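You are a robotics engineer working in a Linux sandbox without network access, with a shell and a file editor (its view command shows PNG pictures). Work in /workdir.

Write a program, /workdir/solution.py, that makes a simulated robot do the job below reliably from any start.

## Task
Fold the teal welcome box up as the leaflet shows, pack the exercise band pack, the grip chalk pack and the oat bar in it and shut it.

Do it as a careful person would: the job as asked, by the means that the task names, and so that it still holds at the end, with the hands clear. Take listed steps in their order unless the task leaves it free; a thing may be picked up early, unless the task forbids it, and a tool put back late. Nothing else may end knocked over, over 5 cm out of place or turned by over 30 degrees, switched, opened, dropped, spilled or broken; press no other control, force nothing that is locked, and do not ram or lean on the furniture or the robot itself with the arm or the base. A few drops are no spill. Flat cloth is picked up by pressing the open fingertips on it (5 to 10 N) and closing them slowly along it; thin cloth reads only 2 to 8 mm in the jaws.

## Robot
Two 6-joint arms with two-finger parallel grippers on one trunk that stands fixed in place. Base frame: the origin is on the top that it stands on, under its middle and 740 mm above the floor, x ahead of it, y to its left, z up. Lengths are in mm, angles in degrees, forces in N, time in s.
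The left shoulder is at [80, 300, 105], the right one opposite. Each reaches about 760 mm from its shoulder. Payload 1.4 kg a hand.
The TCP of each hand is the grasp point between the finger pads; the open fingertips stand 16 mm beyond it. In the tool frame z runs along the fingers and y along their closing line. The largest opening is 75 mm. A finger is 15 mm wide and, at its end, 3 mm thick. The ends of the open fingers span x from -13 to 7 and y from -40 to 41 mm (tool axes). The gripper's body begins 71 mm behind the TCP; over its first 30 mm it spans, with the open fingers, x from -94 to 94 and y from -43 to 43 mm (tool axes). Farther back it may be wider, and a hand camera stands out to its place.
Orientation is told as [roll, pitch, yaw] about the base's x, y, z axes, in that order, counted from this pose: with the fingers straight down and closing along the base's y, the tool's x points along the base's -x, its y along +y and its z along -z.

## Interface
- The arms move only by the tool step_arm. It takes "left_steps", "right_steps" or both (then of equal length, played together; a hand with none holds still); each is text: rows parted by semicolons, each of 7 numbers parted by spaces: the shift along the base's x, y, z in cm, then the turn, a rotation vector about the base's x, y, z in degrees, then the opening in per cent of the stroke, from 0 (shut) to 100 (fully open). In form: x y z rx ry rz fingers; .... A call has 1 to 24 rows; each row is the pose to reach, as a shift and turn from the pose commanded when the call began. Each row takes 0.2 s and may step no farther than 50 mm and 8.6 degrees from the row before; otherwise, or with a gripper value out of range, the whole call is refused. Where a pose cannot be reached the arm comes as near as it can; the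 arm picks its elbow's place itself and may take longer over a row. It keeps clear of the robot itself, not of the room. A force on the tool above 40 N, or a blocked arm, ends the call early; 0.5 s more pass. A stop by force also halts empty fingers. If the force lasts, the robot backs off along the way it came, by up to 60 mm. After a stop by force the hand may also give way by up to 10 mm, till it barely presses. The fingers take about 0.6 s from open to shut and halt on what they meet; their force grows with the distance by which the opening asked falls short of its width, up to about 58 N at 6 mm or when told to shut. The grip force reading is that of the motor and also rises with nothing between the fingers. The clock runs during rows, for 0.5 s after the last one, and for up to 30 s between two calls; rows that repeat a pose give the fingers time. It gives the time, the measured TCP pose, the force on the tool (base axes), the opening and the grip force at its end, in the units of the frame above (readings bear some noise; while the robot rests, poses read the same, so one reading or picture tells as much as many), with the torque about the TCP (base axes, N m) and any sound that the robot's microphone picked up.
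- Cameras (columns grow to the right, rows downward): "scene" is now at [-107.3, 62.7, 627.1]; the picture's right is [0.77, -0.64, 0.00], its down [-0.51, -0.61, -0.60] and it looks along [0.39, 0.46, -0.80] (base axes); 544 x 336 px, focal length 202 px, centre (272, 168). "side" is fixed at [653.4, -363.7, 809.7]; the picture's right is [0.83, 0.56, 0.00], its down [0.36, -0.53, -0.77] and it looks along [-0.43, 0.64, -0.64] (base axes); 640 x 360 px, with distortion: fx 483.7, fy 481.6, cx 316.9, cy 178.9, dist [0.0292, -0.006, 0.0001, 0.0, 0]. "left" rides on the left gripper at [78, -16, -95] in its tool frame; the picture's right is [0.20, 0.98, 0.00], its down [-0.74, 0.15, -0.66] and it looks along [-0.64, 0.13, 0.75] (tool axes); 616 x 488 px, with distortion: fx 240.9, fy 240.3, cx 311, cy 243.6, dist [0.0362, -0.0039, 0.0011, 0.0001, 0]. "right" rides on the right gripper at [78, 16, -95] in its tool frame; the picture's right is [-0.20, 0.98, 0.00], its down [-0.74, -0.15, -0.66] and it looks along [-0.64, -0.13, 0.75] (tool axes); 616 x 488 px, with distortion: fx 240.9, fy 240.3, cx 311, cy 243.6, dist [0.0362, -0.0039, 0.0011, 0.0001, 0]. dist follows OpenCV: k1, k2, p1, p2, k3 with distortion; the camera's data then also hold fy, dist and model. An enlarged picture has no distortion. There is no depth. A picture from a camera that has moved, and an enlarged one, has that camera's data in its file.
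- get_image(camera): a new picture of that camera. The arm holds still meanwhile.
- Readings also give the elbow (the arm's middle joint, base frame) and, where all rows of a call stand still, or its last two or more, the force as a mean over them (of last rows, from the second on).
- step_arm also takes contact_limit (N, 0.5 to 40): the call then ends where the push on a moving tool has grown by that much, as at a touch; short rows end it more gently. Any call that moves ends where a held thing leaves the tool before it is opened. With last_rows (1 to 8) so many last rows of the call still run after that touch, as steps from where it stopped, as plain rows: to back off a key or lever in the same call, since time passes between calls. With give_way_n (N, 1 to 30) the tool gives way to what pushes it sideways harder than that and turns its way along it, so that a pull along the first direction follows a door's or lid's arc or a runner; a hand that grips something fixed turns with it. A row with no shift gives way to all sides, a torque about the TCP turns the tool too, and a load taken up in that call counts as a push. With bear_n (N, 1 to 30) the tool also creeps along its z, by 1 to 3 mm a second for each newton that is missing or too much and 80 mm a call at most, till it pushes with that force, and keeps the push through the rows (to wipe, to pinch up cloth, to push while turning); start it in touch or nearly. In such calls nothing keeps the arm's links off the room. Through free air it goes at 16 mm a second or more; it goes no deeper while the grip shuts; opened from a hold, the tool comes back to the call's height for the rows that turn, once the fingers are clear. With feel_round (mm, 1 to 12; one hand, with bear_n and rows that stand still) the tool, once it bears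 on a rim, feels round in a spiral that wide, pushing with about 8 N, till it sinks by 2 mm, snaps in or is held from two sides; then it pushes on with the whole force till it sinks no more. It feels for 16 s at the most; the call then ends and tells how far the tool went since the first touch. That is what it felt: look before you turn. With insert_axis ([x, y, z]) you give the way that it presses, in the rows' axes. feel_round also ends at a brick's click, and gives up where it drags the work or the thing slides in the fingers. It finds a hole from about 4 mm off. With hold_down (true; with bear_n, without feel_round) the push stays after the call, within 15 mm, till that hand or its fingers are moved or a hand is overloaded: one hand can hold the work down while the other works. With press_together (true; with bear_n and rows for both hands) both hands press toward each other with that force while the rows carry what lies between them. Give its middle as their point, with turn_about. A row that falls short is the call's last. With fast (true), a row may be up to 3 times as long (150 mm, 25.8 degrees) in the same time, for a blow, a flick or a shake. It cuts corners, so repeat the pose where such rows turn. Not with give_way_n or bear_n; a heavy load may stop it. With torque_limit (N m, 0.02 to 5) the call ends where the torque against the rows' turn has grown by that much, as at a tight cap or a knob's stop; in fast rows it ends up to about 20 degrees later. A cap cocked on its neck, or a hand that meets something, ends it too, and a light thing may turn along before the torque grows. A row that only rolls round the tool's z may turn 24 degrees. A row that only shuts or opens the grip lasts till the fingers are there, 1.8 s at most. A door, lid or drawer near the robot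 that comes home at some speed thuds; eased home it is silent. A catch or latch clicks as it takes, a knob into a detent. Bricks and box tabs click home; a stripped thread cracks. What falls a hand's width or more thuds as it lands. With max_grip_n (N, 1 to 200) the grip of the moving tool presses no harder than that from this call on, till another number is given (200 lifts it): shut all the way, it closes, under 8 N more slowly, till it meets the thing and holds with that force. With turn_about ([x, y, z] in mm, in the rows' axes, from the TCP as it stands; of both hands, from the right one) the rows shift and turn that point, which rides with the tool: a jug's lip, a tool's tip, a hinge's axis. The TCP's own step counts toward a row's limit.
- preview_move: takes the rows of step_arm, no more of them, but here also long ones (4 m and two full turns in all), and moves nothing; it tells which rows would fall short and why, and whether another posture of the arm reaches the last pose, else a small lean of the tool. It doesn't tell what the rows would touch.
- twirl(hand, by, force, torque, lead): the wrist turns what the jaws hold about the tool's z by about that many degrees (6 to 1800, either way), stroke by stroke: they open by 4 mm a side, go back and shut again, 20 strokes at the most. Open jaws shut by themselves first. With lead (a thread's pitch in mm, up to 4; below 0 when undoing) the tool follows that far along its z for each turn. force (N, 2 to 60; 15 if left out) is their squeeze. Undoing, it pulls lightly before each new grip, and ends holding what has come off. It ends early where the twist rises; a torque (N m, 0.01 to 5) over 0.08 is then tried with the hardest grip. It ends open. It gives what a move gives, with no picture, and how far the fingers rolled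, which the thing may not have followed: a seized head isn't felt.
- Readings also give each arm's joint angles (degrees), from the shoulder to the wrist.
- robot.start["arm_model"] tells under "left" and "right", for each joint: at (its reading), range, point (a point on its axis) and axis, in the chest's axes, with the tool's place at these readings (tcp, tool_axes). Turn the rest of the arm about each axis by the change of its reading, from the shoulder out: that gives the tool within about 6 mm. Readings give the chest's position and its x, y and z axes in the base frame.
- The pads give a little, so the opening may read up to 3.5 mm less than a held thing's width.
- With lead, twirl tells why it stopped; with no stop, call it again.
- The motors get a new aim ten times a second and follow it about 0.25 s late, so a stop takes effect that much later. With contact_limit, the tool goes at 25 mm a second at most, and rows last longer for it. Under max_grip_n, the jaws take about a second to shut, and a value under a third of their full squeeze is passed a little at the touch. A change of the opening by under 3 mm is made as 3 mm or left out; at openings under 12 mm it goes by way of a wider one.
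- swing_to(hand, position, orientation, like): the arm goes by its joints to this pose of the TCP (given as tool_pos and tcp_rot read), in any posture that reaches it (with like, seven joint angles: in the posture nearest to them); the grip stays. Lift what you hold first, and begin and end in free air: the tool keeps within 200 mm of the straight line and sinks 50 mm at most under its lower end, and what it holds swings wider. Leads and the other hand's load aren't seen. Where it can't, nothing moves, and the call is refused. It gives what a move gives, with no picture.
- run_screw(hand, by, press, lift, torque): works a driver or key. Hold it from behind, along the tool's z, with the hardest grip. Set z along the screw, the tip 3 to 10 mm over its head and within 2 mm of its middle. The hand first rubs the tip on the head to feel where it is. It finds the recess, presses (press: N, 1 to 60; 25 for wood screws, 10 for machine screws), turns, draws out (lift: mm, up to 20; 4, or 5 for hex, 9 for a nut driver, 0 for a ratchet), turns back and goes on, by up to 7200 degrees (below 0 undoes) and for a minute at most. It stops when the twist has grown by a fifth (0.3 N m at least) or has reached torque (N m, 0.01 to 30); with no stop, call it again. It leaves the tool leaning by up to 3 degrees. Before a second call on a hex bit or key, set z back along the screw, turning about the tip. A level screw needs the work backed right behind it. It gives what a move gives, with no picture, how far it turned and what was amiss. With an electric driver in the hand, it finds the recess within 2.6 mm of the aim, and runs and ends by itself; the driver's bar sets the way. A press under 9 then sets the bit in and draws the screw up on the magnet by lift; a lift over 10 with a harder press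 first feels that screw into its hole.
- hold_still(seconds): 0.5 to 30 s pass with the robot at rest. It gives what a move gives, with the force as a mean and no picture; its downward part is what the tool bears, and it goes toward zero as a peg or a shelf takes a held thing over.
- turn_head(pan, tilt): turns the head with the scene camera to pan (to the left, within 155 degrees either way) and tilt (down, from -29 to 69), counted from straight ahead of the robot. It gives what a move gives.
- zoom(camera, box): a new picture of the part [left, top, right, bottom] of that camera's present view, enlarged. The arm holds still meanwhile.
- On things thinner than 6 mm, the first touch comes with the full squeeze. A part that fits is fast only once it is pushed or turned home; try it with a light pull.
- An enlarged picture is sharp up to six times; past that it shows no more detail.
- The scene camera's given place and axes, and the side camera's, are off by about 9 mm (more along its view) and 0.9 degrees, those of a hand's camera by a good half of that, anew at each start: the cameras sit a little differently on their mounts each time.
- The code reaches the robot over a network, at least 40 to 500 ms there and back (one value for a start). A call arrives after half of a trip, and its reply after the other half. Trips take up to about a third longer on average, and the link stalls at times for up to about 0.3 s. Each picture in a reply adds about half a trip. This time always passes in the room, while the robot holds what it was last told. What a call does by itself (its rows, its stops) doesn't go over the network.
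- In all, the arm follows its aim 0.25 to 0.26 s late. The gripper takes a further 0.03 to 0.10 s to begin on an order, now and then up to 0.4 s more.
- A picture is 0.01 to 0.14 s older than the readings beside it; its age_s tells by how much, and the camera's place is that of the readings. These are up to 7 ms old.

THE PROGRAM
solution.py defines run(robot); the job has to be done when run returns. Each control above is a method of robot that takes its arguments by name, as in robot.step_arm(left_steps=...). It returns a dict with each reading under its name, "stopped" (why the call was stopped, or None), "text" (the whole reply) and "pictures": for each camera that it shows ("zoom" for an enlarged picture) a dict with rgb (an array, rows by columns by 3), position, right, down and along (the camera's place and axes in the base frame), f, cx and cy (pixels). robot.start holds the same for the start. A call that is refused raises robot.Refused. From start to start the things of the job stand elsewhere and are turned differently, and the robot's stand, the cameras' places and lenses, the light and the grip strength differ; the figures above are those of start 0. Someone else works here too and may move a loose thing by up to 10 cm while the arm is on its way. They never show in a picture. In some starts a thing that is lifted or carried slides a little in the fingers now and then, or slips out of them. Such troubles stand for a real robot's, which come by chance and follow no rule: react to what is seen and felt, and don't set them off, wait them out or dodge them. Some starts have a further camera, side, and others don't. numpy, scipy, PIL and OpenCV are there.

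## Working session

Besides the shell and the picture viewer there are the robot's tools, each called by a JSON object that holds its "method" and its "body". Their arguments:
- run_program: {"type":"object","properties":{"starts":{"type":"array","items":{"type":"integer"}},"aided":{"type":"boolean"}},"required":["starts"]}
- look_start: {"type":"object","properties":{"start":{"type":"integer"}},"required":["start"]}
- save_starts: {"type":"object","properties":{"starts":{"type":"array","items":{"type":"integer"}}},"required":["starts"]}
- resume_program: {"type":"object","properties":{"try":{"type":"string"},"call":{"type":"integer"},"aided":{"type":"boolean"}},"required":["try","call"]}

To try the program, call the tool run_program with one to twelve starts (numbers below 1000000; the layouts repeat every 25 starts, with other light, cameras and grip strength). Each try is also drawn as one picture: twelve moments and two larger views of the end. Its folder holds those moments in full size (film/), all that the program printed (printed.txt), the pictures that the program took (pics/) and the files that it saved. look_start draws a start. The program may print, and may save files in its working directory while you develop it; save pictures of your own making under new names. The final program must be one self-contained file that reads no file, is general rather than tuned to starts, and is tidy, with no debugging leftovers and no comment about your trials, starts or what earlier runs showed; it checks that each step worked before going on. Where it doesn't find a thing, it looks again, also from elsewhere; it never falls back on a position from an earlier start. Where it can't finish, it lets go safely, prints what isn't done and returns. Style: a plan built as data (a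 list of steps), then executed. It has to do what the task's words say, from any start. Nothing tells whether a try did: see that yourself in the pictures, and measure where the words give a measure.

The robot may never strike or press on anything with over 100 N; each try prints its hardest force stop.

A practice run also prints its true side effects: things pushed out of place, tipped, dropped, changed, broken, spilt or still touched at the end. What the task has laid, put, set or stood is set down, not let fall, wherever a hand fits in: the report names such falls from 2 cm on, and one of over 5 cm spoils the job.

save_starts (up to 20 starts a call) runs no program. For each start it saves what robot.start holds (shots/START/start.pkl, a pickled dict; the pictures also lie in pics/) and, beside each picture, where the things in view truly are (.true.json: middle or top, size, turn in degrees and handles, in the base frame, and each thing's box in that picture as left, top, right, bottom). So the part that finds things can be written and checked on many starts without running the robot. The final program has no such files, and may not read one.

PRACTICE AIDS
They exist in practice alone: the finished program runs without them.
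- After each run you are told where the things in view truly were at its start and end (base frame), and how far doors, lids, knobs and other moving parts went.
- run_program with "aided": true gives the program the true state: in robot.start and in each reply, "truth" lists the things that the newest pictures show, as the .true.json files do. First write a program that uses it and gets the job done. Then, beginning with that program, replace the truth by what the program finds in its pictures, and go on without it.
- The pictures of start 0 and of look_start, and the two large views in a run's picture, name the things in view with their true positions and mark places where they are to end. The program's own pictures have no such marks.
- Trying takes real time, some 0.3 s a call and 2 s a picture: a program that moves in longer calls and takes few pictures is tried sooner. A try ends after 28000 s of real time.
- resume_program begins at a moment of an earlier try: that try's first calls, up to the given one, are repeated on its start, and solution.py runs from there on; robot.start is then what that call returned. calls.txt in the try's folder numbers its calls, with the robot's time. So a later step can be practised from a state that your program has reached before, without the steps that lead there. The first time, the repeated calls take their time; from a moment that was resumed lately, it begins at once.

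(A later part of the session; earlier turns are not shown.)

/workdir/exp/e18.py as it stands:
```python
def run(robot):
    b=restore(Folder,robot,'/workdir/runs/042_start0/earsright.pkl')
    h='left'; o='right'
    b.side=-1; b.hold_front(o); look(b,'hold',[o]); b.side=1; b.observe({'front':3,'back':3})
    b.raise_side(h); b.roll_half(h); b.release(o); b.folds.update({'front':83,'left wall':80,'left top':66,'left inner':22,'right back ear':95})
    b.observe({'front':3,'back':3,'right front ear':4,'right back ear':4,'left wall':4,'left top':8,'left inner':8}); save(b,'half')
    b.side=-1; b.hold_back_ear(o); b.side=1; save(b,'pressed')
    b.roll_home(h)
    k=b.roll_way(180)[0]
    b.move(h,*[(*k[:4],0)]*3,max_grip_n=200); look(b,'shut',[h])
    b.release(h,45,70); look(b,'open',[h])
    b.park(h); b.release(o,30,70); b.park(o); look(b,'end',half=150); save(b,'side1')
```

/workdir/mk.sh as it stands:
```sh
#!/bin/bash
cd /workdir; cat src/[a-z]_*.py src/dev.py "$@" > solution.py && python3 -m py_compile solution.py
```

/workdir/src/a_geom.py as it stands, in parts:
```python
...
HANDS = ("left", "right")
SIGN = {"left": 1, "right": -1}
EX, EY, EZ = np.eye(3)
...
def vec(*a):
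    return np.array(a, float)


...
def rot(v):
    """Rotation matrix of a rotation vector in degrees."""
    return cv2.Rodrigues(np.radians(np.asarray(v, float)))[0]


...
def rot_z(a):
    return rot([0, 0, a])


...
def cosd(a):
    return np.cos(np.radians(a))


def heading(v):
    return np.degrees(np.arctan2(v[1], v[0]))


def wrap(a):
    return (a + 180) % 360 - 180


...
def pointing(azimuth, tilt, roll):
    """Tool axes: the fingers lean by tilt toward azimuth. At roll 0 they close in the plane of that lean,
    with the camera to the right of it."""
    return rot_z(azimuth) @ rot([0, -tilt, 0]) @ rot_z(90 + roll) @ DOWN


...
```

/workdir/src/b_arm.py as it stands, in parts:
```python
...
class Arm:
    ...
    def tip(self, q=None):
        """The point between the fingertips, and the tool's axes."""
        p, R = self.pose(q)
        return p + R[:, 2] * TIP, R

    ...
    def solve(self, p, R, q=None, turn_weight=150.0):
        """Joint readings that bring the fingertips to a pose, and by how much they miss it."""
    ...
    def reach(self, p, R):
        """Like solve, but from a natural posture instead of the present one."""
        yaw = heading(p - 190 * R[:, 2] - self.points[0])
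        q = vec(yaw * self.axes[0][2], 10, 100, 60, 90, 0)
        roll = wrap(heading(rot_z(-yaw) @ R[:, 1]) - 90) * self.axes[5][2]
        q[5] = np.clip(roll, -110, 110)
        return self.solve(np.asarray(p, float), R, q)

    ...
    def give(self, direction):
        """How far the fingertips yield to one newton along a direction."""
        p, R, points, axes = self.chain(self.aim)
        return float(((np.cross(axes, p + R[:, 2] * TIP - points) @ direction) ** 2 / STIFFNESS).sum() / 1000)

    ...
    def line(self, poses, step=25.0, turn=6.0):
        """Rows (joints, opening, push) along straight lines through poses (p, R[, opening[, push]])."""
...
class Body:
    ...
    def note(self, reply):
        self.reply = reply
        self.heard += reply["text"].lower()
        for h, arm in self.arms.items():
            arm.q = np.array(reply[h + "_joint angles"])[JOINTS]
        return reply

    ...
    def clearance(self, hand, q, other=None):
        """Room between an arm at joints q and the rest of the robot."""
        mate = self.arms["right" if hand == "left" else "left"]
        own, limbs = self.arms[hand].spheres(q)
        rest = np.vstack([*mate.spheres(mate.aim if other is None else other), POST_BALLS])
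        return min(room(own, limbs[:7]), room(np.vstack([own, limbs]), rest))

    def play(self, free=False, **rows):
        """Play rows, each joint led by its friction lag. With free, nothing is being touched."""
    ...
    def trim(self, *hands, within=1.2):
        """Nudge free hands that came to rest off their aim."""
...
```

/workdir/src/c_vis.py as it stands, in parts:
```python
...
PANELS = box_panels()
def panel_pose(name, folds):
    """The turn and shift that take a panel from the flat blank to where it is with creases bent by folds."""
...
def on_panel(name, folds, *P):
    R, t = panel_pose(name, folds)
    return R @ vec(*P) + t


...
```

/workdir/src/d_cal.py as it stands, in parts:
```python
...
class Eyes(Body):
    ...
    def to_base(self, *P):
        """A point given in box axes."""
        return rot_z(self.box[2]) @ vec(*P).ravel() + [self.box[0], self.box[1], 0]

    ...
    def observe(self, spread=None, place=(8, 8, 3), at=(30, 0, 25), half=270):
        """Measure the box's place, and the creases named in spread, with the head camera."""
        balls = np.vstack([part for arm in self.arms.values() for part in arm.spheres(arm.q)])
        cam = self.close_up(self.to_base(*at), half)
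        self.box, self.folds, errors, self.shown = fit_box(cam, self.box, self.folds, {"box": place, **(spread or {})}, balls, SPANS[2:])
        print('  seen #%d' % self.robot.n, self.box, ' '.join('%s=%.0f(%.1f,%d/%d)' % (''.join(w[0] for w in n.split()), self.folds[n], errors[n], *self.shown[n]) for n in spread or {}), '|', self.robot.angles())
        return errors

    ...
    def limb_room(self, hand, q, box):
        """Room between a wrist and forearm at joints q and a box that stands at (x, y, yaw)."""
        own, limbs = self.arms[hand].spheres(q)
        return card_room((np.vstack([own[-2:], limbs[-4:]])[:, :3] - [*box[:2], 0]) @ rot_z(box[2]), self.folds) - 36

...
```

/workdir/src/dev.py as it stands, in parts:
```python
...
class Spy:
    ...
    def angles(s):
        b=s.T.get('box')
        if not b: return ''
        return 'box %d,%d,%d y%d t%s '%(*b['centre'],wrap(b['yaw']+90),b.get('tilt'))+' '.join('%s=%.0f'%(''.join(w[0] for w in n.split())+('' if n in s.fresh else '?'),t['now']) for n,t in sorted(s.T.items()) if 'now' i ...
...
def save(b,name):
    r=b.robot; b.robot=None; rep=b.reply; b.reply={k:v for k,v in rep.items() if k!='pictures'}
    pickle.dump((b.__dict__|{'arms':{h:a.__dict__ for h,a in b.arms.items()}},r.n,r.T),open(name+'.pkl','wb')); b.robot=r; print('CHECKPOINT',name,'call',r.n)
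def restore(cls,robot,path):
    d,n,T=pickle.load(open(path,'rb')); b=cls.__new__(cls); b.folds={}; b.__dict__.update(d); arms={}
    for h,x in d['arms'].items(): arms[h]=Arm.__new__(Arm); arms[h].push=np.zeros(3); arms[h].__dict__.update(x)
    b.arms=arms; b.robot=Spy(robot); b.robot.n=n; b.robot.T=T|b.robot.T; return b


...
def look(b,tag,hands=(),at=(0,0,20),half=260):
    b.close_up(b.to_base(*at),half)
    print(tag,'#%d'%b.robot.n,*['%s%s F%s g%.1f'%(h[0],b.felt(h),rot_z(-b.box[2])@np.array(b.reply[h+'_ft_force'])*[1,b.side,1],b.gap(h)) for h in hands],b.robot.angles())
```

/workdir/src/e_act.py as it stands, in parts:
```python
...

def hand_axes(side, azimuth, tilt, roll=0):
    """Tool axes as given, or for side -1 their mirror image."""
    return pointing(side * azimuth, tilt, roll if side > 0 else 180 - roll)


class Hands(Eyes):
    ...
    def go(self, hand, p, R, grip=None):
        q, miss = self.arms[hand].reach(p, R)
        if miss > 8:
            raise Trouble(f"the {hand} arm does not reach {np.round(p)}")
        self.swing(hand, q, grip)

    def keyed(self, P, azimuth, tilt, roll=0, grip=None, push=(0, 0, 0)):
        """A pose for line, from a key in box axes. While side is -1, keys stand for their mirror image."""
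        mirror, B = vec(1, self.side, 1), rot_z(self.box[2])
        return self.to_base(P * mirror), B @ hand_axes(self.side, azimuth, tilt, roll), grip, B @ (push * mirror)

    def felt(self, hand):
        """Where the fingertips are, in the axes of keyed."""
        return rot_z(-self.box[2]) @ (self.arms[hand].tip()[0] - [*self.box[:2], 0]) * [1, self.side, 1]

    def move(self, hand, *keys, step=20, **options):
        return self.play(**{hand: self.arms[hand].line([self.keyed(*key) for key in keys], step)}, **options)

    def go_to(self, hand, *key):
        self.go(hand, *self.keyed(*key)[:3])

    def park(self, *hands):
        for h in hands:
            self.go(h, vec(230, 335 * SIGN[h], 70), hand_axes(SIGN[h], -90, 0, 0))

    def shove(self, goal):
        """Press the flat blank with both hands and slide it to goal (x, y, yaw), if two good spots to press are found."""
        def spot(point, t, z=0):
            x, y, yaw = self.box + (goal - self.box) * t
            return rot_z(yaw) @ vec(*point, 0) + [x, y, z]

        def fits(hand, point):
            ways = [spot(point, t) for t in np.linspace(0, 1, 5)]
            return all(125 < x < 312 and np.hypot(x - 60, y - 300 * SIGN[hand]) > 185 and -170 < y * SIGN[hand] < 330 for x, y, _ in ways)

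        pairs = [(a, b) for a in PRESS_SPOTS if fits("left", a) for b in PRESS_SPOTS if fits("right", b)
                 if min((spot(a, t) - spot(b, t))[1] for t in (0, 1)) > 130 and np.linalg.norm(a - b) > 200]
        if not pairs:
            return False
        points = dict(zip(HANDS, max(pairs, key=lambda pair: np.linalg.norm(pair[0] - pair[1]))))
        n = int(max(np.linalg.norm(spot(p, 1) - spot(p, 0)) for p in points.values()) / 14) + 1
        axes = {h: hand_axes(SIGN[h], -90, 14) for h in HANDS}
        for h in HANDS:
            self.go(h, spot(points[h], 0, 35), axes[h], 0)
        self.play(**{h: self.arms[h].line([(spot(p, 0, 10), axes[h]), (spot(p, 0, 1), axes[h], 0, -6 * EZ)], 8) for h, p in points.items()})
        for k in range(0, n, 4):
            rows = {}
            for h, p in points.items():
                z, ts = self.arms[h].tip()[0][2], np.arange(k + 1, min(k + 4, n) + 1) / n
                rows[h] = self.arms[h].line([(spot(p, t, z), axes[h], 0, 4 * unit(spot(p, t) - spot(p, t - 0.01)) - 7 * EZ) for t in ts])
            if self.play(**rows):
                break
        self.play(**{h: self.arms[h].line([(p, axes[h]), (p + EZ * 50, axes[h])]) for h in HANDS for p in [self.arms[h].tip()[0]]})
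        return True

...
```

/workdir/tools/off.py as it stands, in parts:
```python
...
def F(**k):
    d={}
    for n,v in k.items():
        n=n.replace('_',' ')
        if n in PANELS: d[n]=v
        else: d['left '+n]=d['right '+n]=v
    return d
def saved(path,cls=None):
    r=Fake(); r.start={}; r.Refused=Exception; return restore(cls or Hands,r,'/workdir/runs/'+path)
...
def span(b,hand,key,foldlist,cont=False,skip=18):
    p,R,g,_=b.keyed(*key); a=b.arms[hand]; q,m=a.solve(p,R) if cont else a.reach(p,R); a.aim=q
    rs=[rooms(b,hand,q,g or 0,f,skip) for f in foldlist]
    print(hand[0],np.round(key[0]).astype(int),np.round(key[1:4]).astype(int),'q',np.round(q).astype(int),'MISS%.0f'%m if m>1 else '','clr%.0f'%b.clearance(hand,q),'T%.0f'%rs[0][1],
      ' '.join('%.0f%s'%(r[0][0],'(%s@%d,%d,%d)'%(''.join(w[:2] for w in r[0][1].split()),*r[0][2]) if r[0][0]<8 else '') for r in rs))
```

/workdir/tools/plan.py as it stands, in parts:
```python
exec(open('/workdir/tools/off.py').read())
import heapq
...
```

View /workdir/tmp/m.png

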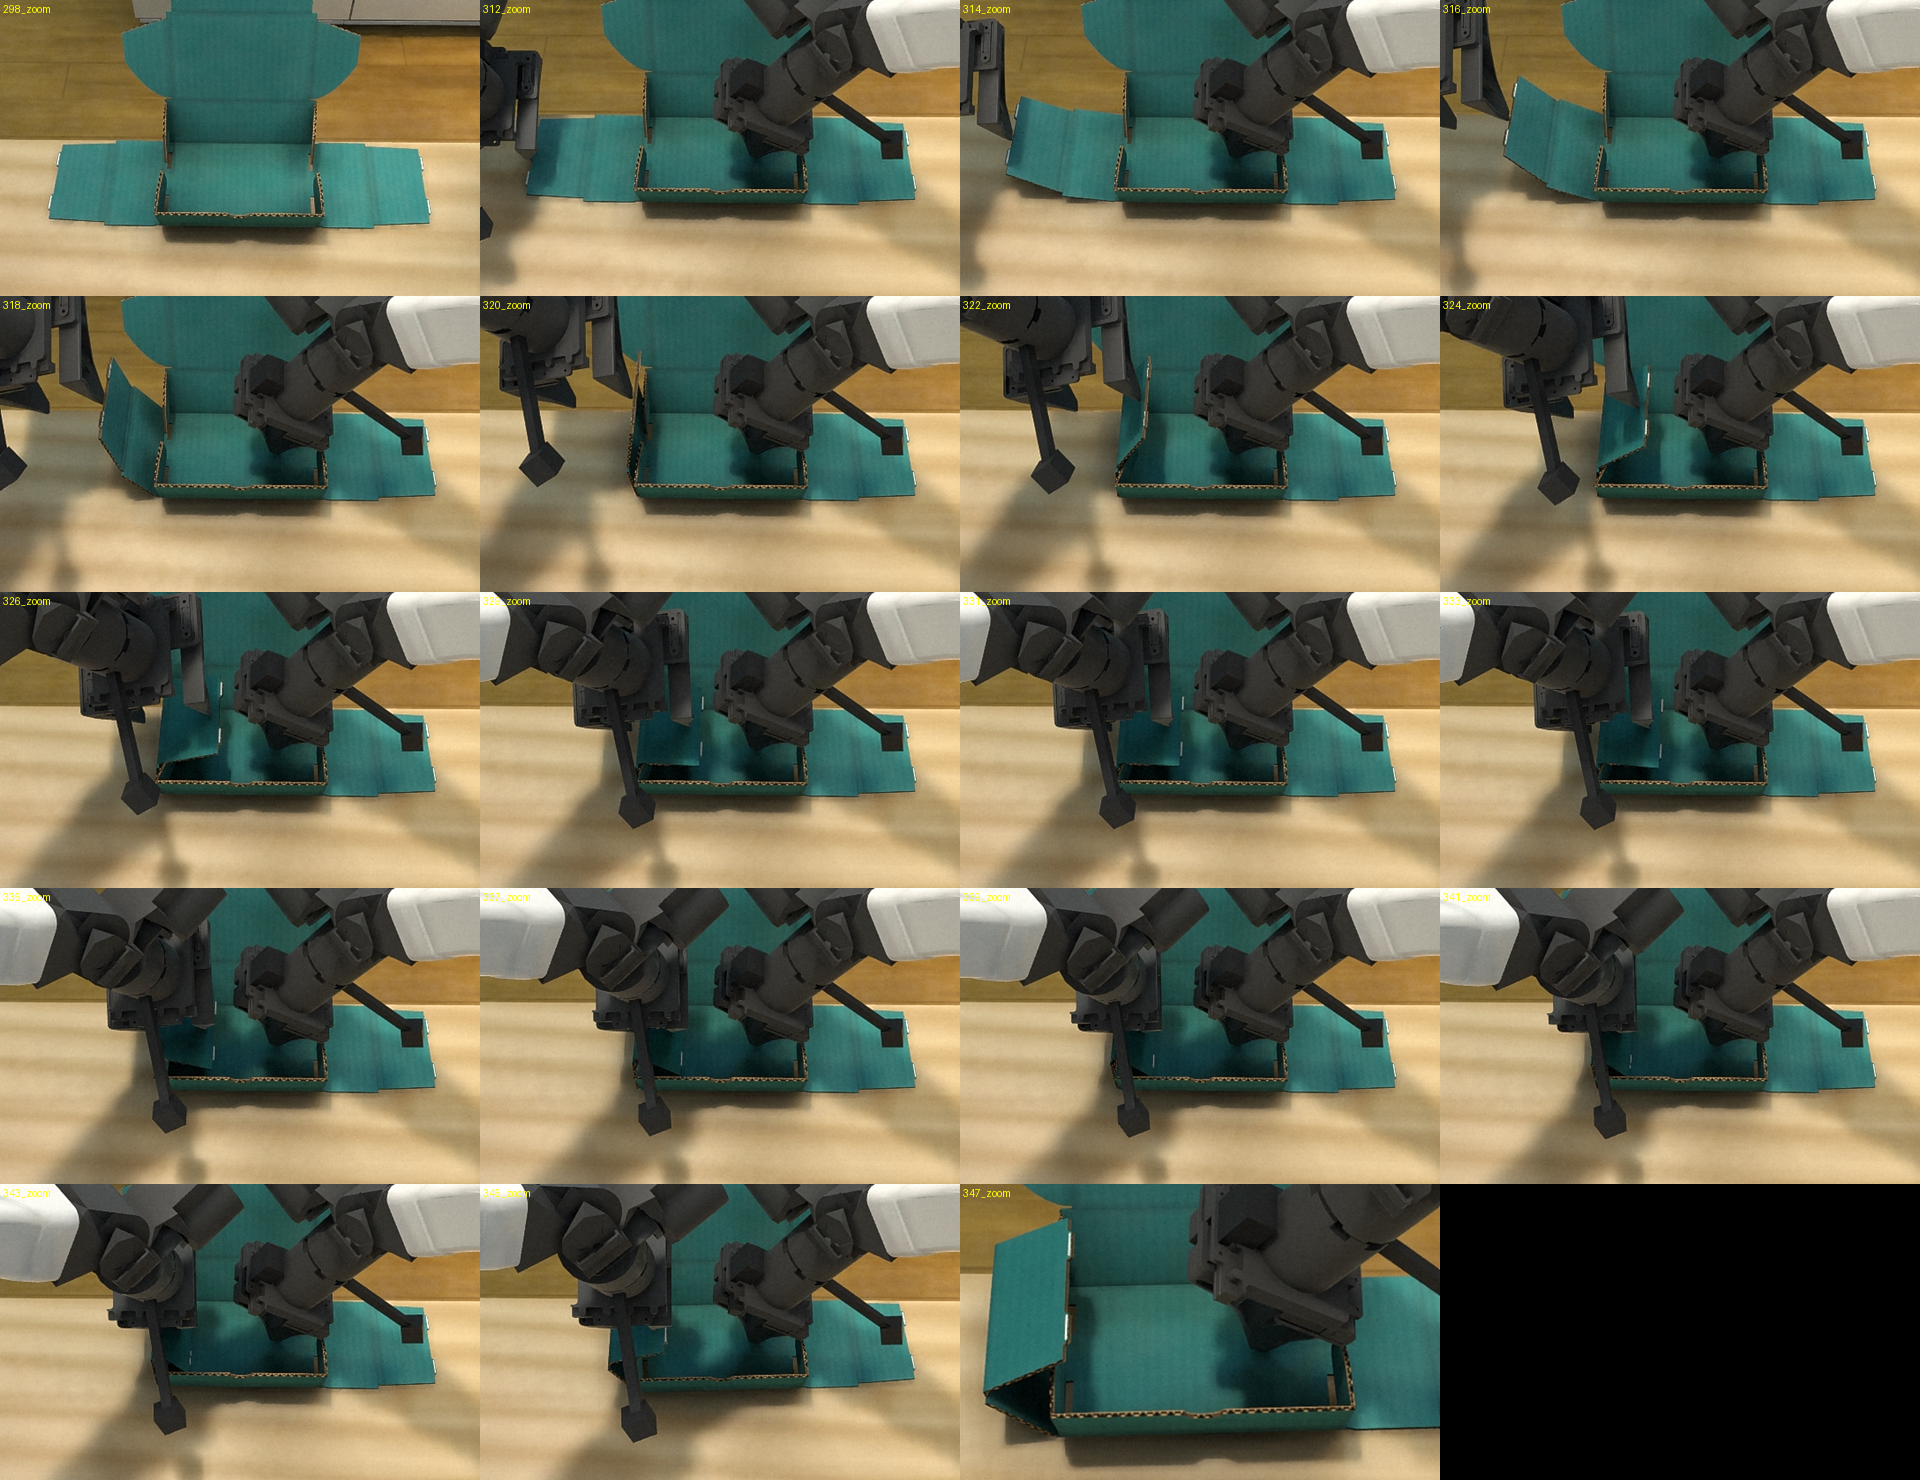

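```bash
cd /workdir; mkdir -p old; cp -r src old/src_v1; cat runs/040_start0/printed.txt | cut -c1-200 | tail -42; cat runs/046_start0/printed.txt | cut -c1-220 | head -14
```

```text
pin #90 r[ 8.6  4.3 -1. ] F[ 0.9 -1.3 19.4] g0.0 box 307,61,1 y-92 t0 
front 15 f3.0 lag1.1 #94 l[-100.6   66.1    4.6] F[ 0.7  0.5 -6.6] g0.0 box 307,61,2 y-92 t0 fw=15
front 33 f3.2 lag2.0 #96 l[-95.2  65.9  18.5] F[-0.9 -0.5 -6. ] g0.0 box 307,61,2 y-92 t0 fw=30
front 51 f3.5 lag1.8 #98 l[-86.2  66.5  31.3] F[-3.2  1.5 -5.2] g0.0 box 307,61,2 y-92 t0 fw=47
front 69 f3.8 lag1.5 #100 l[-75.   65.9  39.7] F[-5.1  4.4 -4.9] g0.0 box 307,61,1 y-93 t0 fw=64
front 87 f4.1 lag-0.8 #102 l[-59.9  66.4  44.9] F[-6.2  3.4 -3.1] g0.0 box 307,61,1 y-93 t0 fw=84
front 105 f3.8 lag-0.4 #104 l[-46.8  66.4  44.3] F[-5.1  3.5 -1. ] g0.0 box 307,61,1 y-93 t0 fw=101
front 117 f3.7 lag-0.8 #106 l[-37.7  66.7  41.5] F[-5.   1.9 -0.5] g0.0 box 307,61,1 y-93 t0 fw=114
rest #108 r[ 8.6  3.6 -0.9] F[-1.2  0.2 18.9] g0.0 box 307,61,1 y-93 t0 fw=57
front 63 f3.0 lag-5.2 #111 l[-73.6  16.6  42.7] F[-3.4  3.5 -1.2] g0.0 box 307,61,1 y-93 t0 fw=68
front 81 f1.8 lag-2.1 #113 l[-62.2  17.9  46.1] F[-3.5  2.8 -1.8] g0.0 box 307,61,1 y-93 t0 fw=83
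front 99 f1.0 lag1.7 #115 l[-51.1  18.4  46.1] F[-4.   3.3  0.4] g0.0 box 307,61,1 y-93 t0 fw=97
front 117 f2.1 lag0.7 #117 l[-36.3  18.2  41.3] F[-3.7  2.8  1.7] g0.0 box 307,61,1 y-93 t0 fw=116
front 135 f2.6 lag1.7 #119 l[-25.9  17.7  35.3] F[-4.6 -0.4  3.7] g0.0 box 307,61,1 y-93 t0 fw=132
hold #123 l[-30.6  18.2  26.4] F[-0.8 -0.5  6.1] g0.0 box 307,61,2 y-93 t0 fw=135
lid 12 f1.0 lag-1.5 #127 r[244.5  64.5  57.8] F[ 1.8 -0.  -2.4] g0.0 box 307,61,3 y-93 t1 bw=10 fw=137 lfe=-3 l=8 rfe=-3 tf=2
lid 30 f0.8 lag-0.4 #129 r[218.9  64.2 115.4] F[ 1.7  1.3 -2. ] g0.0 box 306,61,5 y-93 t3 bw=20 fw=139 lfe=-5 l=13 rfe=-5 tf=4
lid 48 f0.7 lag2.9 #131 r[173.7  65.  156.7] F[ 0.8  0.8 -2.5] g0.0 box 306,60,7 y-93 t6 bw=35 fw=140 lfe=-8 l=13 rfe=-8 tf=4
lid 66 f1.3 lag-0.8 #133 r[115.   63.4 188.9] F[ 1.9 -0.4 -1.8] g0.0 box 306,60,8 y-93 t7 bw=55 fw=140 lfe=-8 l=12 rfe=-8 tf=4
lid 84 f1.0 lag0.4 #135 r[ 55.3  63.5 197.1] F[ 2.8 -3.6 -2.3] g0.0 box 307,59,7 y-92 t5 bw=76 fw=139 lfe=-7 l=11 rfe=-7 tf=4
lid 102 f1.2 lag-1.1 #137 r[ -5.6  63.  184.9] F[ 3.5 -3.3 -1.9] g0.0 box 307,59,5 y-92 t4 bw=98 fw=138 lfe=-5 l=10 rfe=-5 tf=3
lid 114 f0.7 lag-1.5 #139 r[-42.6  62.7 168.1] F[ 4.5 -3.  -1.2] g0.0 box 307,59,3 y-92 t1 bw=112 fw=136 lfe=-4 l=9 rfe=-4 tf=3
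rest #142 l[-33.8  18.1  19.7] F[-2.2 -0.   6.2] g0.0 box 306,58,2 y-92 t0 bw=59 fw=136 lfe=-3 rfe=-3
back 63 f3.0 lag-6.1 #145 r[75.4  0.8 48.3] F[ 1.2  0.6 -2.7] g0.0 box 306,58,2 y-92 t0 bw=68 fw=136 lfe=-3 rfe=-3
back 81 f1.6 lag-0.9 #147 r[64.   1.6 48.4] F[ 1.2  0.6 -1.7] g0.0 box 306,58,2 y-92 t0 bw=80 fw=136 lfe=-3 rfe=-3
back 99 f1.3 lag0.2 #149 r[49.7  1.2 48.4] F[ 3.1 -1.8  0.6] g0.0 box 306,58,2 y-92 t0 bw=98 fw=136 lfe=-3 rfe=-3
back 117 f1.4 lag2.1 #151 r[36.9  1.4 44.7] F[ 3.7 -2.7  0.8] g0.0 box 306,58,1 y-92 t0 bw=114 fw=136 lfe=-3 rfe=-3
back 135 f2.9 lag-0.1 #153 r[22.5  0.5 35.1] F[ 3.4 -2.5  2.6] g0.0 box 306,58,1 y-92 t0 bw=135 fw=136 lfe=-3 rfe=-3
held #155 l[-33.9  17.5  19.3] F[-2.1 -0.7  6.5] g0.0 r[22.6  0.  34.3] F[ 3.5 -2.7  1.8] g0.0 box 306,58,1 y-92 t0 bw=135 fw=136 lfe=-3 rfe=-3
  seen #160 [296.   29.6 -97.1] f=83(0.3,36/36) b=76(0.4,1/1) l=1(0.5,3/4) t=1(0.5,44/47) | box 300,34,2 y-97 t0 bw=76 fw=83
CHECKPOINT walls call 160
hold #259 r[-57.7  52.2  34.2] F[-1.8  0.8  8.9] g2.6 box 277,1,2 y0 t0 bw=68 fw=91 lbe=92 lfe=93 rbe=96 rfe=93
  seen #260 [273.5  -0.6  -0.7] f=91(0.5,42/45) b=68(0.4,1/3) | box 277,1,2 y0 t0 bw=68 fw=91 lbe=92 lfe=93 rbe=96 rfe=93
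edge #268 l[ -0.9 239.8   3.3] F[-2.6  6.   1.6] g59.2 box 277,1,2 y0 t0 bw=68 fw=91 lbe?=92 lfe=93 rbe=96 rfe=93
rise 22 f1.2 lag-6.5 #270 l[  1.6 222.1  46.5] F[-1.  -0.2 -0.8] g59.8 box 277,1,2 y0 t0 bw=68 fw=91 lbe=92 lfe=93 rbe=96 rfe=93
rise 45 f0.0 lag-2.6 #272 l[ -2.4 199.5  75.9] F[-0.3  1.3 -1.9] g59.8 box 277,1,2 y0 t0 bw=68 fw=91 lbe=92 lfe=93 rbe=96 rfe=93
rise 68 f0.0 lag1.6 #274 l[ -0.1 164.4  96.1] F[-2.1  1.2 -2.6] g59.8 box 277,1,2 y0 t0 bw=68 fw=91 lbe=92 lfe=93 rbe=96 rfe=93
rise 92 f0.3 lag-3.4 #276 l[  6.3 112.9 103.6] F[-1.8  1.8 -1.3] g59.8 box 277,1,2 y0 t0 bw=68 fw=91 lbe=92 lfe=93 rbe=96 rfe=93
roll 45 f2.0 lag-3.4 #278 l[-2.6 81.4 89.2] F[2.9 0.  1.5] g62.7 box 277,1,2 y0 t0 bw=68 fw=91 lbe=92 lfe=93 rbe=96 rfe=93
roll 92 f0.5 lag-0.1 #280 l[-6.1 69.1 55.3] F[0.2 0.4 2.1] g67.5 box 277,1,2 y0 t0 bw=68 fw=91 lbe=92 lfe=93 rbe=96 rfe=93
  seen #283 [274.   -2.2  -1.1] f=83(0.4,68/71) b=68(0.7,0/2) rfe=94(4.0,0/4) rbe=95(4.0,0/0) lw=80(4.0,1/12) lt=66(8.0,0/5) li=22(8.0,0/4) | box 277,1,2 y0 t0 bw=68 fw=83 lbe=92 lfe=93 rbe=96 rfe=93
CHECKPOINT half call 283
pinch #287 r[35.7 81.8 33.7] F[-0.6 -0.5  1.4] g2.6 box 286,10,2 y-6 t0 bw=68 fw=83 lbe=92 lfe=93 rbe=83 rfe=93
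upright #289 r[32.9 80.4 32.2] F[-0.4  1.1  8.7] g2.6 box 286,11,7 y-7 t5 bw=68 fw=83 lbe=92 lfe=93 rbe=83 rfe=93
CHECKPOINT pressed call 289
```

```bash
cd /workdir; python3 - <<'E'
import re
s=open('src/e_act.py').read()
s=s.replace('''def hand_axes(side, azimuth, tilt, roll=0):
    """Tool axes as given, or for side -1 their mirror image."""
    return pointing(side * azimuth, tilt, roll if side > 0 else 180 - roll)
''','''def mirrored(A, side):
    """Tool axes as given, or for side -1 their mirror image."""
    return vec(1, side, 1)[:, None] * A * vec(1, side, 1)
''')
s=s.replace('''    def keyed(self, P, azimuth, tilt, roll=0, grip=None, push=(0, 0, 0)):
        """A pose for line, from a key in box axes. While side is -1, keys stand for their mirror image."""
        mirror, B = vec(1, self.side, 1), rot_z(self.box[2])
        return self.to_base(P * mirror), B @ hand_axes(self.side, azimuth, tilt, roll), grip, B @ (push * mirror)
''','''    def keyed(self, P, A, gap=None, push=(0, 0, 0)):
        """A pose for line, from a key in box axes. While side is -1, keys stand for their mirror image."""
        mirror, B = vec(1, self.side, 1), rot_z(self.box[2])
        return self.to_base(P * mirror), B @ mirrored(A, self.side), None if gap is None else gap / 0.75, B @ (push * mirror)
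''')
s=s.replace("hand_axes(SIGN[h], -90, 0, 0)","mirrored(pointing(-90, 0, 0), SIGN[h])").replace("hand_axes(SIGN[h], -90, 14)","mirrored(pointing(-90, 14, 0), SIGN[h])")
s=s.replace('''    def move(self, hand, *keys, step=20, **options):
        return self.play(**{hand: self.arms[hand].line([self.keyed(*key) for key in keys], step)}, **options)
''','''    def move(self, hand, *keys, step=20, **options):
        """Go along straight lines through keys: fingertips, axes and, if given, gap and push."""
        return self.play(**{hand: self.arms[hand].line([self.keyed(*key) for key in keys], step)}, **options)
''')
s=s.replace('''    def shove(self''','''    def use(self, hand):
        """Take keys as meant for the left hand, and mirror them for the right."""
        self.side = SIGN[hand]

    def shove(self''')
open('src/e_act.py','w').write(s)
E
cat > src/f_fold.py <<'E'


# ------------------------------------------------------------------- folding

def other(hand):
    return "right" if hand == "left" else "left"


def ramp(a, start, end):
    return float(np.clip((a - start) / (end - start), 0, 1))


def between(table, a):
    """The row of a table, less its first column, where that column is a."""
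    table = np.array(table, float)
    return [np.interp(a, table[:, 0], column) for column in table.T[1:]]


def touching(name, folds, point, A):
    """Where shut fingertips with axes A touch the outer face of a panel, those axes, and the face's inward normal."""
    R, t = panel_pose(name, folds)
    n = R @ EZ
    return R @ vec(*point, 0) + t - n * (6.5 * abs(n @ A[:, 0]) + 3 * abs(n @ A[:, 1])), A, n


def leaning(ahead, inward, camera):
    """Axes of fingers that point so many degrees toward +x and -y, with the camera at a heading."""
    azimuth = heading([ahead, -inward])
    return pointing(azimuth, np.hypot(ahead, inward), camera + 90 - azimuth)


def beside(P, A, gap):
    """The middle of the jaws when the tip of the finger on the -y side is at P."""
    return P + A[:, 1] * np.sign(A[1, 1]) * gap / 2


class Folder(Hands):
    def pin(self, hand, x, y, A, force, height=45):
        """Hold the card down with the shut fingers."""
        arm = self.arms[hand]
        self.go_to(hand, vec(x, y, height), A, 0)
        self.move(hand, (vec(x, y, 13), A))
        self.trim(hand, within=2)
        self.move(hand, (vec(x, y, 4), A), (vec(x, y, 3), A, 0, -6 * EZ), step=5)
        for _ in range(5):
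            lack = force - self.reply[hand + "_ft_force"][2]
            if lack < 2:
                break
            self.play(**{hand: [(arm.aim, arm.grip, arm.push - min(lack, 6) * EZ)]})

    def unpin(self, hand, height=60):
        arm = self.arms[hand]
        p, R = arm.tip()
        self.play(**{hand: arm.line([(p, R), (p + EZ * 12, R), (p + EZ * height - R[:, 2] * [20, 20, 0], R)])})

    def sweep(self, hand, way, angles, force, most=12, chunk=3, tag=None):
        """Lead the fingertips along way(angle), which gives their place, their axes, the direction
        in which the card resists, and perhaps their gap.

        The push in that direction grows with the fingertips' lag. Returns the lag at the end."""
        parts = [angles[k:k + chunk] for k in range(0, len(angles), chunk)]
        for k, part in enumerate(parts + [angles[-1:]] * 3):
            ways = [(*way(a), 0)[:4] for a in part]
            stopped = self.move(hand, *[(P, A, gap, force * along) for P, A, along, gap in ways])
            P, A, along, _ = ways[-1]
            lag = (P - self.felt(hand)) @ along
            if tag: look(self,'%s %d f%.1f lag%.1f'%(tag,part[-1],force,lag),[hand])
            if k >= len(parts) - 1 and not stopped and (lag < 2 or force >= most):
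                break
            if not stopped:
                force = float(np.clip(force + 0.8 * lag / self.arms[hand].give(self.keyed(P, A, 0, along)[3]), 0, most))
        return lag

    def follow(self, hand, way, angles):
        """Go along way(angle) without pushing."""
        self.move(hand, *[way(a)[:2] for a in angles])

    def carry(self, goal):
        """Take the box by its front wall and bring it toward goal (x, y, yaw), as far as a wrist can turn."""
        start, turn, options = self.box.copy(), wrap(goal[2] - self.box[2]), []

        def held(box, y, roll, z=37):
            return rot_z(box[2]) @ vec(-54, y, z) + [*box[:2], 0], pointing(box[2], 0, roll)

        for hand, y, roll, by in [(h, y, r, t) for h in HANDS for y in (-32, 32) for r in (0, 180) for t in (turn, turn - 360 * np.sign(turn))]:
            arm, way = self.arms[hand], []
            q = arm.reach(*held(start, y, roll))[0]
            for t in np.linspace(0, 1, 19):
                box = start + vec(*(goal[:2] - start[:2]), by) * t
                q, miss = arm.solve(*held(box, y, roll), q)
                if miss > 1 or abs(q[5]) > 110 or min(self.clearance(hand, q), self.limb_room(hand, q, box)) < 15:
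                    break
                way.append(box)
            if way:
                options.append((abs(wrap(goal[2] - way[-1][2])) + np.linalg.norm(goal[:2] - way[-1][:2]) + abs(by) / 100, hand, y, roll, way))
        _, hand, y, roll, way = min(options, key=lambda option: option[0])
        arm, (p, R) = self.arms[hand], held(start, y, roll, 22)
        aside = rot_z(start[2]) @ EX * min(0, 22 - 57.5 * cosd(self.folds["front"]))
        self.go(hand, p + aside + 55 * EZ, R, 100)
        self.play(**{hand: arm.line([(p + aside, R), (p, R, 45), (p + 5 * EZ, R, 25), (p + 11 * EZ, R, 0), (p + 12 * EZ, R, 0)])})
        self.play(**{hand: arm.line([held(box, y, roll, 34) for box in way], 14, 5)})
        self.box = way[-1].copy()
        p, R = held(self.box, y, roll, 34)
        self.play(**{hand: arm.line([(p, R, 20), (p, R, 60), (p, R, 100), (p, R, 100), (p - rot_z(self.box[2]) @ EX * 10 + 50 * EZ, R)])})
        self.park(hand)

    def dwell(self, seconds):
        """A crease that is held bent for a while springs back less."""
        self.note(self.robot.hold_still(seconds=seconds))

    def lift_front(self):
        """Lift the overhanging end of the front wall, so that it stays partly up."""
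        A = pointing(0, 60, 0)

        def way(a):
            R, t = panel_pose("front", {"front": a})
            return R @ vec(-102, 66, 4 * ramp(a, 10, 50) - 7) + t, A, R @ EZ

        self.go_to("left", vec(-138, 66, 25), A, 0)
        self.move("left", (vec(-132, 66, -20), A), (vec(-102, 66, -18), A))
        self.sweep("left", way, np.arange(3, 118, 6), 3, 7)
        self.move("left", *[way(a)[:2] for a in range(105, 34, -10)], (vec(-115, 60, 32), A))
        self.folds["front"] = 60

    def lift_lid(self):
        """Lift the overhanging tuck, so that the back wall rises with the lid and stays partly up."""
        A = pointing(180, 60, 180)

        def way(a):
            R, t = panel_pose("tuck", {"back": a, "lid": min(a, 10)})
            return R @ vec(252, 62, 6 * ramp(a, 20, 60) - 9) + t, pointing(180, *between([(0, 60), (70, 58), (120, 40)], a), 180), R @ EZ

        self.go_to("right", vec(292, 62, 25), A, 0)
        self.move("right", (vec(288, 62, -26), A), (vec(252, 62, -24), A))
        self.sweep("right", way, np.arange(0, 115, 6), 1, 3)
        self.dwell(3)
        self.move("right", *[way(a)[:2] for a in range(105, 34, -10)], (vec(230, 40, 80), A))
        self.folds["back"] = 60

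    def wall_way(self, wall, a):
        A = pointing(0, 62, 0) if wall == "front" else pointing(180, *between([(70, 62), (135, 42)], a), 180)
        return touching(wall, {wall: a}, (-98, 18) if wall == "front" else (100, 0), A)

    def bend_wall(self, wall, hand):
        """Bend a wall that is partly up over as far as it goes."""
        P, A, _ = self.wall_way(wall, 50)
        self.go_to(hand, P * [1.4, 1, 1], A, 0)
        self.sweep(hand, lambda a: self.wall_way(wall, a), np.arange(51, 136, 6), 3, 7)
        self.folds[wall] = 135

    def let_go(self, hand, name, angle):
        """Let a panel that the fingertips hold bent rise with them, till they have turned back about its crease by angle."""
        arm, (parent, point, axis, _) = self.arms[hand], PANELS[name]
        A, t = panel_pose(parent, self.folds)
        p, R = arm.tip()
        pivot, axis = self.to_base(A @ vec(*point, 1.5) + t), rot_z(self.box[2]) @ A @ axis
        self.play(**{hand: arm.line([(pivot + rot(-axis * a) @ (p - pivot), R) for a in np.linspace(0, angle, 7)])})

    def ear_way(self, wall, e):
        leans = {"front": [(45, -45, 30, 0), (80, -56, 35, -4), (125, -58, 34, -4), (150, -70, 27, -10)],
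                 "back": [(-15, -124, 38, 34), (0, -106, 41, 16), (25, -90, 42, 0), (50, -63, 45, -27), (80, -45, 43, -45), (100, -43, 43, -45), (130, -27, 45, -48)]}
        name = f"left {wall} ear"
        return touching(name, {wall: self.folds[wall], name: e}, (70 if wall == "back" else -70, 125), pointing(*between(leans[wall], e)))

    def fold_ear(self, wall, hand, until=160, seconds=10):
        """Push an ear round and hold it overbent."""
        def way(e):
            return self.ear_way(wall, e)

        self.use(hand)
        name = f"{hand} {wall} ear"
        start = self.folds.get(name, 0) - 22
        P, A, _ = way(start)
        self.go_to(hand, P - A[:, 2] * 45, A, 0)
        self.move(hand, (P, A))
        self.sweep(hand, way, np.linspace(start + 10, until, int((until - start) / 9)), 1.5, 5, 4)
        self.dwell(seconds)
        self.follow(hand, way, range(until - 10, 59, -10))
        P, A, _ = way(60)
        self.move(hand, (P - A[:, 2] * 50, A))
        self.folds[name] = 88

    def hold_front(self, hand):
        """Pinch the front wall, which stands it upright."""
        self.use(hand)
        A, P = leaning(0, 14, 90), on_panel("front", self.folds, -88, 52, 1.5)
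        self.go_to(hand, P + [-6, 10, 45], A, 60)
        self.move(hand, (P + [-6, 0, -3], A), (P + [-3, 0, -3], A, 30), (P + [0, 0, -3], A, 15), *[(vec(-54.5, 52, 33), A, 0)] * 3)
        self.folds["front"] = 90

    def set_front(self, hand, height, force=0):
        """Lift the box by the pinched front wall, or press it on the table."""
        self.use(hand)
        key = vec(-54, 52, 33 + height), leaning(0, 14, 90), 0
        self.move(hand, key, *[(*key, -f * EZ) for f in (force / 4, force / 2)], step=8)
        if force:
            self.move(hand, (*key, -force * EZ))

    def release(self, hand, gap=50, height=50):
        """Stop pressing, open the jaws and draw the hand back."""
        arm = self.arms[hand]
        p, R = arm.tip()
        self.play(**{hand: arm.line([(p, R), (p, R, 25), *[(p, R, gap / 0.75)] * 2])})
        self.play(**{hand: arm.line([(p, R, gap / 0.75), (p - R[:, 2] * height, R)])})

    def lid_corner(self, angle, away=0):
        """Jaws astride the lid, just above its crease, while the back wall stands at an angle."""
        A = rot(-EY * (angle - 90)) @ pointing(-90, 62, 90)
        return on_panel("lid", {"back": angle}, 124, 66, 1.5) - A[:, 2] * away, A

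    def hold_back(self, hand):
        """Pinch the lid's lower corner, stand the back wall upright and press the box on the table."""
        self.use(hand)
        first = self.folds["back"]
        self.go_to(hand, *self.lid_corner(first, 70), 50)
        self.move(hand, self.lid_corner(first))
        self.trim(hand)
        look(self,'astride',[hand])
        self.move(hand, *[(*self.lid_corner(first), gap) for gap in (30, 15, 0, 0)])
        look(self,'pinch',[hand])
        self.move(hand, *[self.lid_corner(a) for a in np.linspace(first, 90, 6)], *[(*self.lid_corner(90), 0, -f * EZ) for f in (3, 6)])
        look(self,'upright',[hand])
        self.folds["back"] = 90

    def rise_way(self, w):
        """The back of the inner finger lifts the free edge of the side's flap."""
        R, t = panel_pose("left wall", {"left wall": w})
        ahead, inward, gap, under, back = between([(0, 10, 52, 0, 12, 10), (30, 15, 45, 0, 12, 9), (60, 20, 30, 20, 10, 5), (88, 20, 20, 60, 9, 2.5)], w)
        A = leaning(ahead, inward, 180)
        return beside(R @ vec(-18 * ramp(w, 90, 40), 208 - under, -back) + t, A, gap), A, R @ EZ, gap

    def roll_way(self, a, wall=89):
        """The inner finger rolls the inner wall over, while the outer finger comes to hold the outer wall."""
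        top = min(90, 0.62 * a)
        R, t = panel_pose("left inner", {"left wall": wall, "left top": top, "left inner": a - top})
        P = R @ vec(0, 198, 0) + t + [-7 * ramp(a, 0, 80), 2.5 * max(0, cosd(a)), 0]
        ahead, inward, outer = between([(0, 20, 20, 150), (45, 28, 20, 116), (90, 33, 16, 104), (120, 33, 12, 93), (150, 33, 8, 90), (180, 33, 2, 89)], a)
        A, gap = leaning(ahead, inward, 180), min(70, (outer + 89 - wall - P[1]) / cosd(inward))
        return beside(P, A, gap), A, R @ EZ, gap

    def raise_side(self, hand):
        """The other hand lifts the box, so that a finger gets under the side's flap and can raise it."""
        self.set_front(other(hand), 28)
        self.use(hand)
        P, A = self.rise_way(8)[:2]
        self.go_to(hand, P + [0, 35, 25], A, 0)
        self.move(hand, (P + [0, 30, 0], A))
        self.trim(hand)
        look(self,'before',[hand])
        self.move(hand, (P, A))
        look(self,'under',[hand])
        self.set_front(other(hand), 0, 11)
        self.use(hand)
        look(self,'down',[hand])
        self.sweep(hand, self.rise_way, np.linspace(12, 92, 16), 1.2, 2.5, 4, tag='rise')

    def roll_half(self, hand):
        self.use(hand)
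        self.sweep(hand, self.roll_way, np.linspace(8, 92, 10), 2, 3, 5, tag='roll')
        self.move(hand, *[(P, A, gap, 2.5 * n) for wall in (84, 79, 74) for P, A, n, gap in [self.roll_way(92, wall)]])

    def roll_home(self, hand):
        self.use(hand)
        for part in np.linspace(94, 180, 15).reshape(-1, 3):
            keys = [(P, A, gap, 2.5 * ramp(a, 170, 130) * n) for a in part for P, A, n, gap in [self.roll_way(a, 74 + 15 * ramp(a, 88, 108))]]
            if self.move(hand, *keys):
                self.move(hand, keys[-1])
            look(self,'roll %d'%part[-1],[hand])
E
python3 - <<'E'
s=open('/workdir/tools/off.py').read()
s=s.replace("np.round(key[1:4]).astype(int),","")
open('/workdir/tools/off.py','w').write(s)
E
cat > tmp/t1.py <<'E'
exec(open('/workdir/tools/off.py').read())
b=saved('042_start0/earsright.pkl',Folder); print(b.box,b.folds)
base=F(front=90,back=68,front_ear=92,back_ear=92)
b.use('right'); span(b,'right',(vec(-54,52,33),leaning(0,14,90),0),[base])
b.use('left')
P,A=b.rise_way(8)[:2]; print(P)
span(b,'left',(P+[0,35,25],A,0),[base]); span(b,'left',(P+[0,30,0],A,0),[base])
for w in (8,20,30,45,60,75,92):
    P,A,n,g=b.rise_way(w); span(b,'left',(P,A,g),[base|{'left wall':w}],True,8)
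for a in (8,30,60,92):
    P,A,n,g=b.roll_way(a); span(b,'left',(P,A,g),[base|{'left wall':92,'left top':.62*a,'left inner':.38*a}],True)
P,A,n,g=b.roll_way(92,74); span(b,'left',(P,A,g),[base|{'left wall':80,'left top':57,'left inner':35,'back':90}],True)
b.use('right'); half=base|{'left wall':80,'left top':57,'left inner':35}
span(b,'right',(*b.lid_corner(68,70),50),[half]); span(b,'right',(*b.lid_corner(68),50),[half],True,8);  span(b,'right',(*b.lid_corner(90),20),[half|{'back':90}],True,8)
b.use('left')
for a in (100,120,150,180):
    P,A,n,g=b.roll_way(a); span(b,'left',(P,A,g),[base|{'back':90,'left wall':90,'left top':min(90,.62*a),'left inner':a-min(90,.62*a)}],True)
E
python3 tmp/t1.py
```

```text
[276.5  -0.8  -0.9] {'front': np.float64(75.57130901987662), 'back': np.float64(66.89361809231492), 'lid': np.float64(0.858482506451533), 'tuck': np.float64(0.8649115695783092), 'left back ear': np.float64(93.5563179410193), 'left front ear': np.float64(94.73870436526484), 'right back ear': np.float64(89.1455635990759), 'right front ear': np.float64(94.1404433519659)}
r [-54  52  33] q [ 59   3 116  45  84 -30]  clr123 T53 -1(fr@7,0,-22)
[-18.  196.5   5.4]
l [-18 232  30] q [-18   4 135  50  40 -21]  clr11 T38 55
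l [-18 227   5] q [-17   7 138  42  40 -19]  clr15 T13 36
l [-18 197   5] q [-10   3 143  33  39  -8]  clr17 T7 -1(lein@7,-4,-16)
l [-18 193  28] q [ -8  -5 142  35  42  -3]  clr10 T30 -0(lein@-15,-4,-10)
l [-18 187  46] q [ -5 -11 142  37  45   1]  clr11 T49 0(lein@-15,-4,-10)
l [-16 175  69] q [  3 -18 139  40  55  10]  clr26 T69 1(lein@-15,-9,-10)
l [-10 157  88] q [ 14 -21 133  42  67  19]  clr53 T87 1(lein@-4,-14,-10)
l [ -4 141  98] q [ 21 -18 128  45  75  25]  clr75 T94 2(lein@7,-24,-10)
l [  2 117 102] q [ 29 -13 122  47  83  31]  clr73 T97 2(lein@7,-34,-10)
l [  1 116 101] q [ 30 -14 123  45  84  31]  clr71 T105 14
l [ 0 98 96] q [ 35 -16 126  40  88  35]  clr52 T99 17
l [-3 80 79] q [ 42 -15 131  32  95  40]  clr28 T82 19
l [-4 71 55] q [ 47 -13 134  26 102  43]  clr9 T59 16
l [-5 87 66] q [ 44 -17 135  29 101  40]  clr29 T71 19
r [ 93 128  97] q [ -1  25 110  65  30  88]  clr176 T54 30
r [80 66 66] q [ 11  22 122  34  27 113]  clr161 T24 6(ribaea@-21,-25,-16)
r [54 66 72] q [ 13   9 139   6  32 115]  clr131 T21 5(ribaea@-21,-10,-16)
l [-5 70 50] q [ 48 -12 134  26 104  43]  clr108 T55 14
l [-6 68 36] q [ 49  -8 134  25 106  45]  clr99 T44 7(lewa@7,25,-22)
l [-6 74 20] q [ 51  -6 135  25 109  45]  clr93 T31 3(lewa@7,16,-22)
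l [-7 85 15] q [ 52  -3 132  29 114  47]  clr92 T29 -1(lein@-5,-4,-36)
```

```bash
cd /workdir; sed -i 's/{"back": angle}, 124, 66, 1.5)/{"back": angle}, 127, 66, 1.5)/' src/f_fold.py
cat > exp/e19.py <<'E'
def run(robot):
    b=restore(Folder,robot,'/workdir/runs/042_start0/earsright.pkl')
    h='left'; o='right'
    b.hold_front(o); b.set_front(o,0,6); look(b,'hold',[o]); b.observe({'front':3,'back':3})
    b.raise_side(h); b.roll_half(h); b.release(o); b.folds.update({'front':83,'left wall':80,'left top':66,'left inner':22,'right back ear':95})
    b.observe({'front':3,'back':3,'right front ear':4,'right back ear':4,'left wall':4,'left top':8,'left inner':8}); save(b,'half')
    b.hold_back(o); save(b,'pressed')
    b.roll_home(h)
    P,A=b.roll_way(180)[:2]
    b.move(h,*[(P,A,0)]*3); look(b,'shut',[h])
    b.release(h,45,70); look(b,'open',[h])
    b.park(h); b.release(o,50,70); b.park(o); look(b,'end',half=150); save(b,'side1')
E
./mk.sh exp/e19.py
```

```text
(no output)
```

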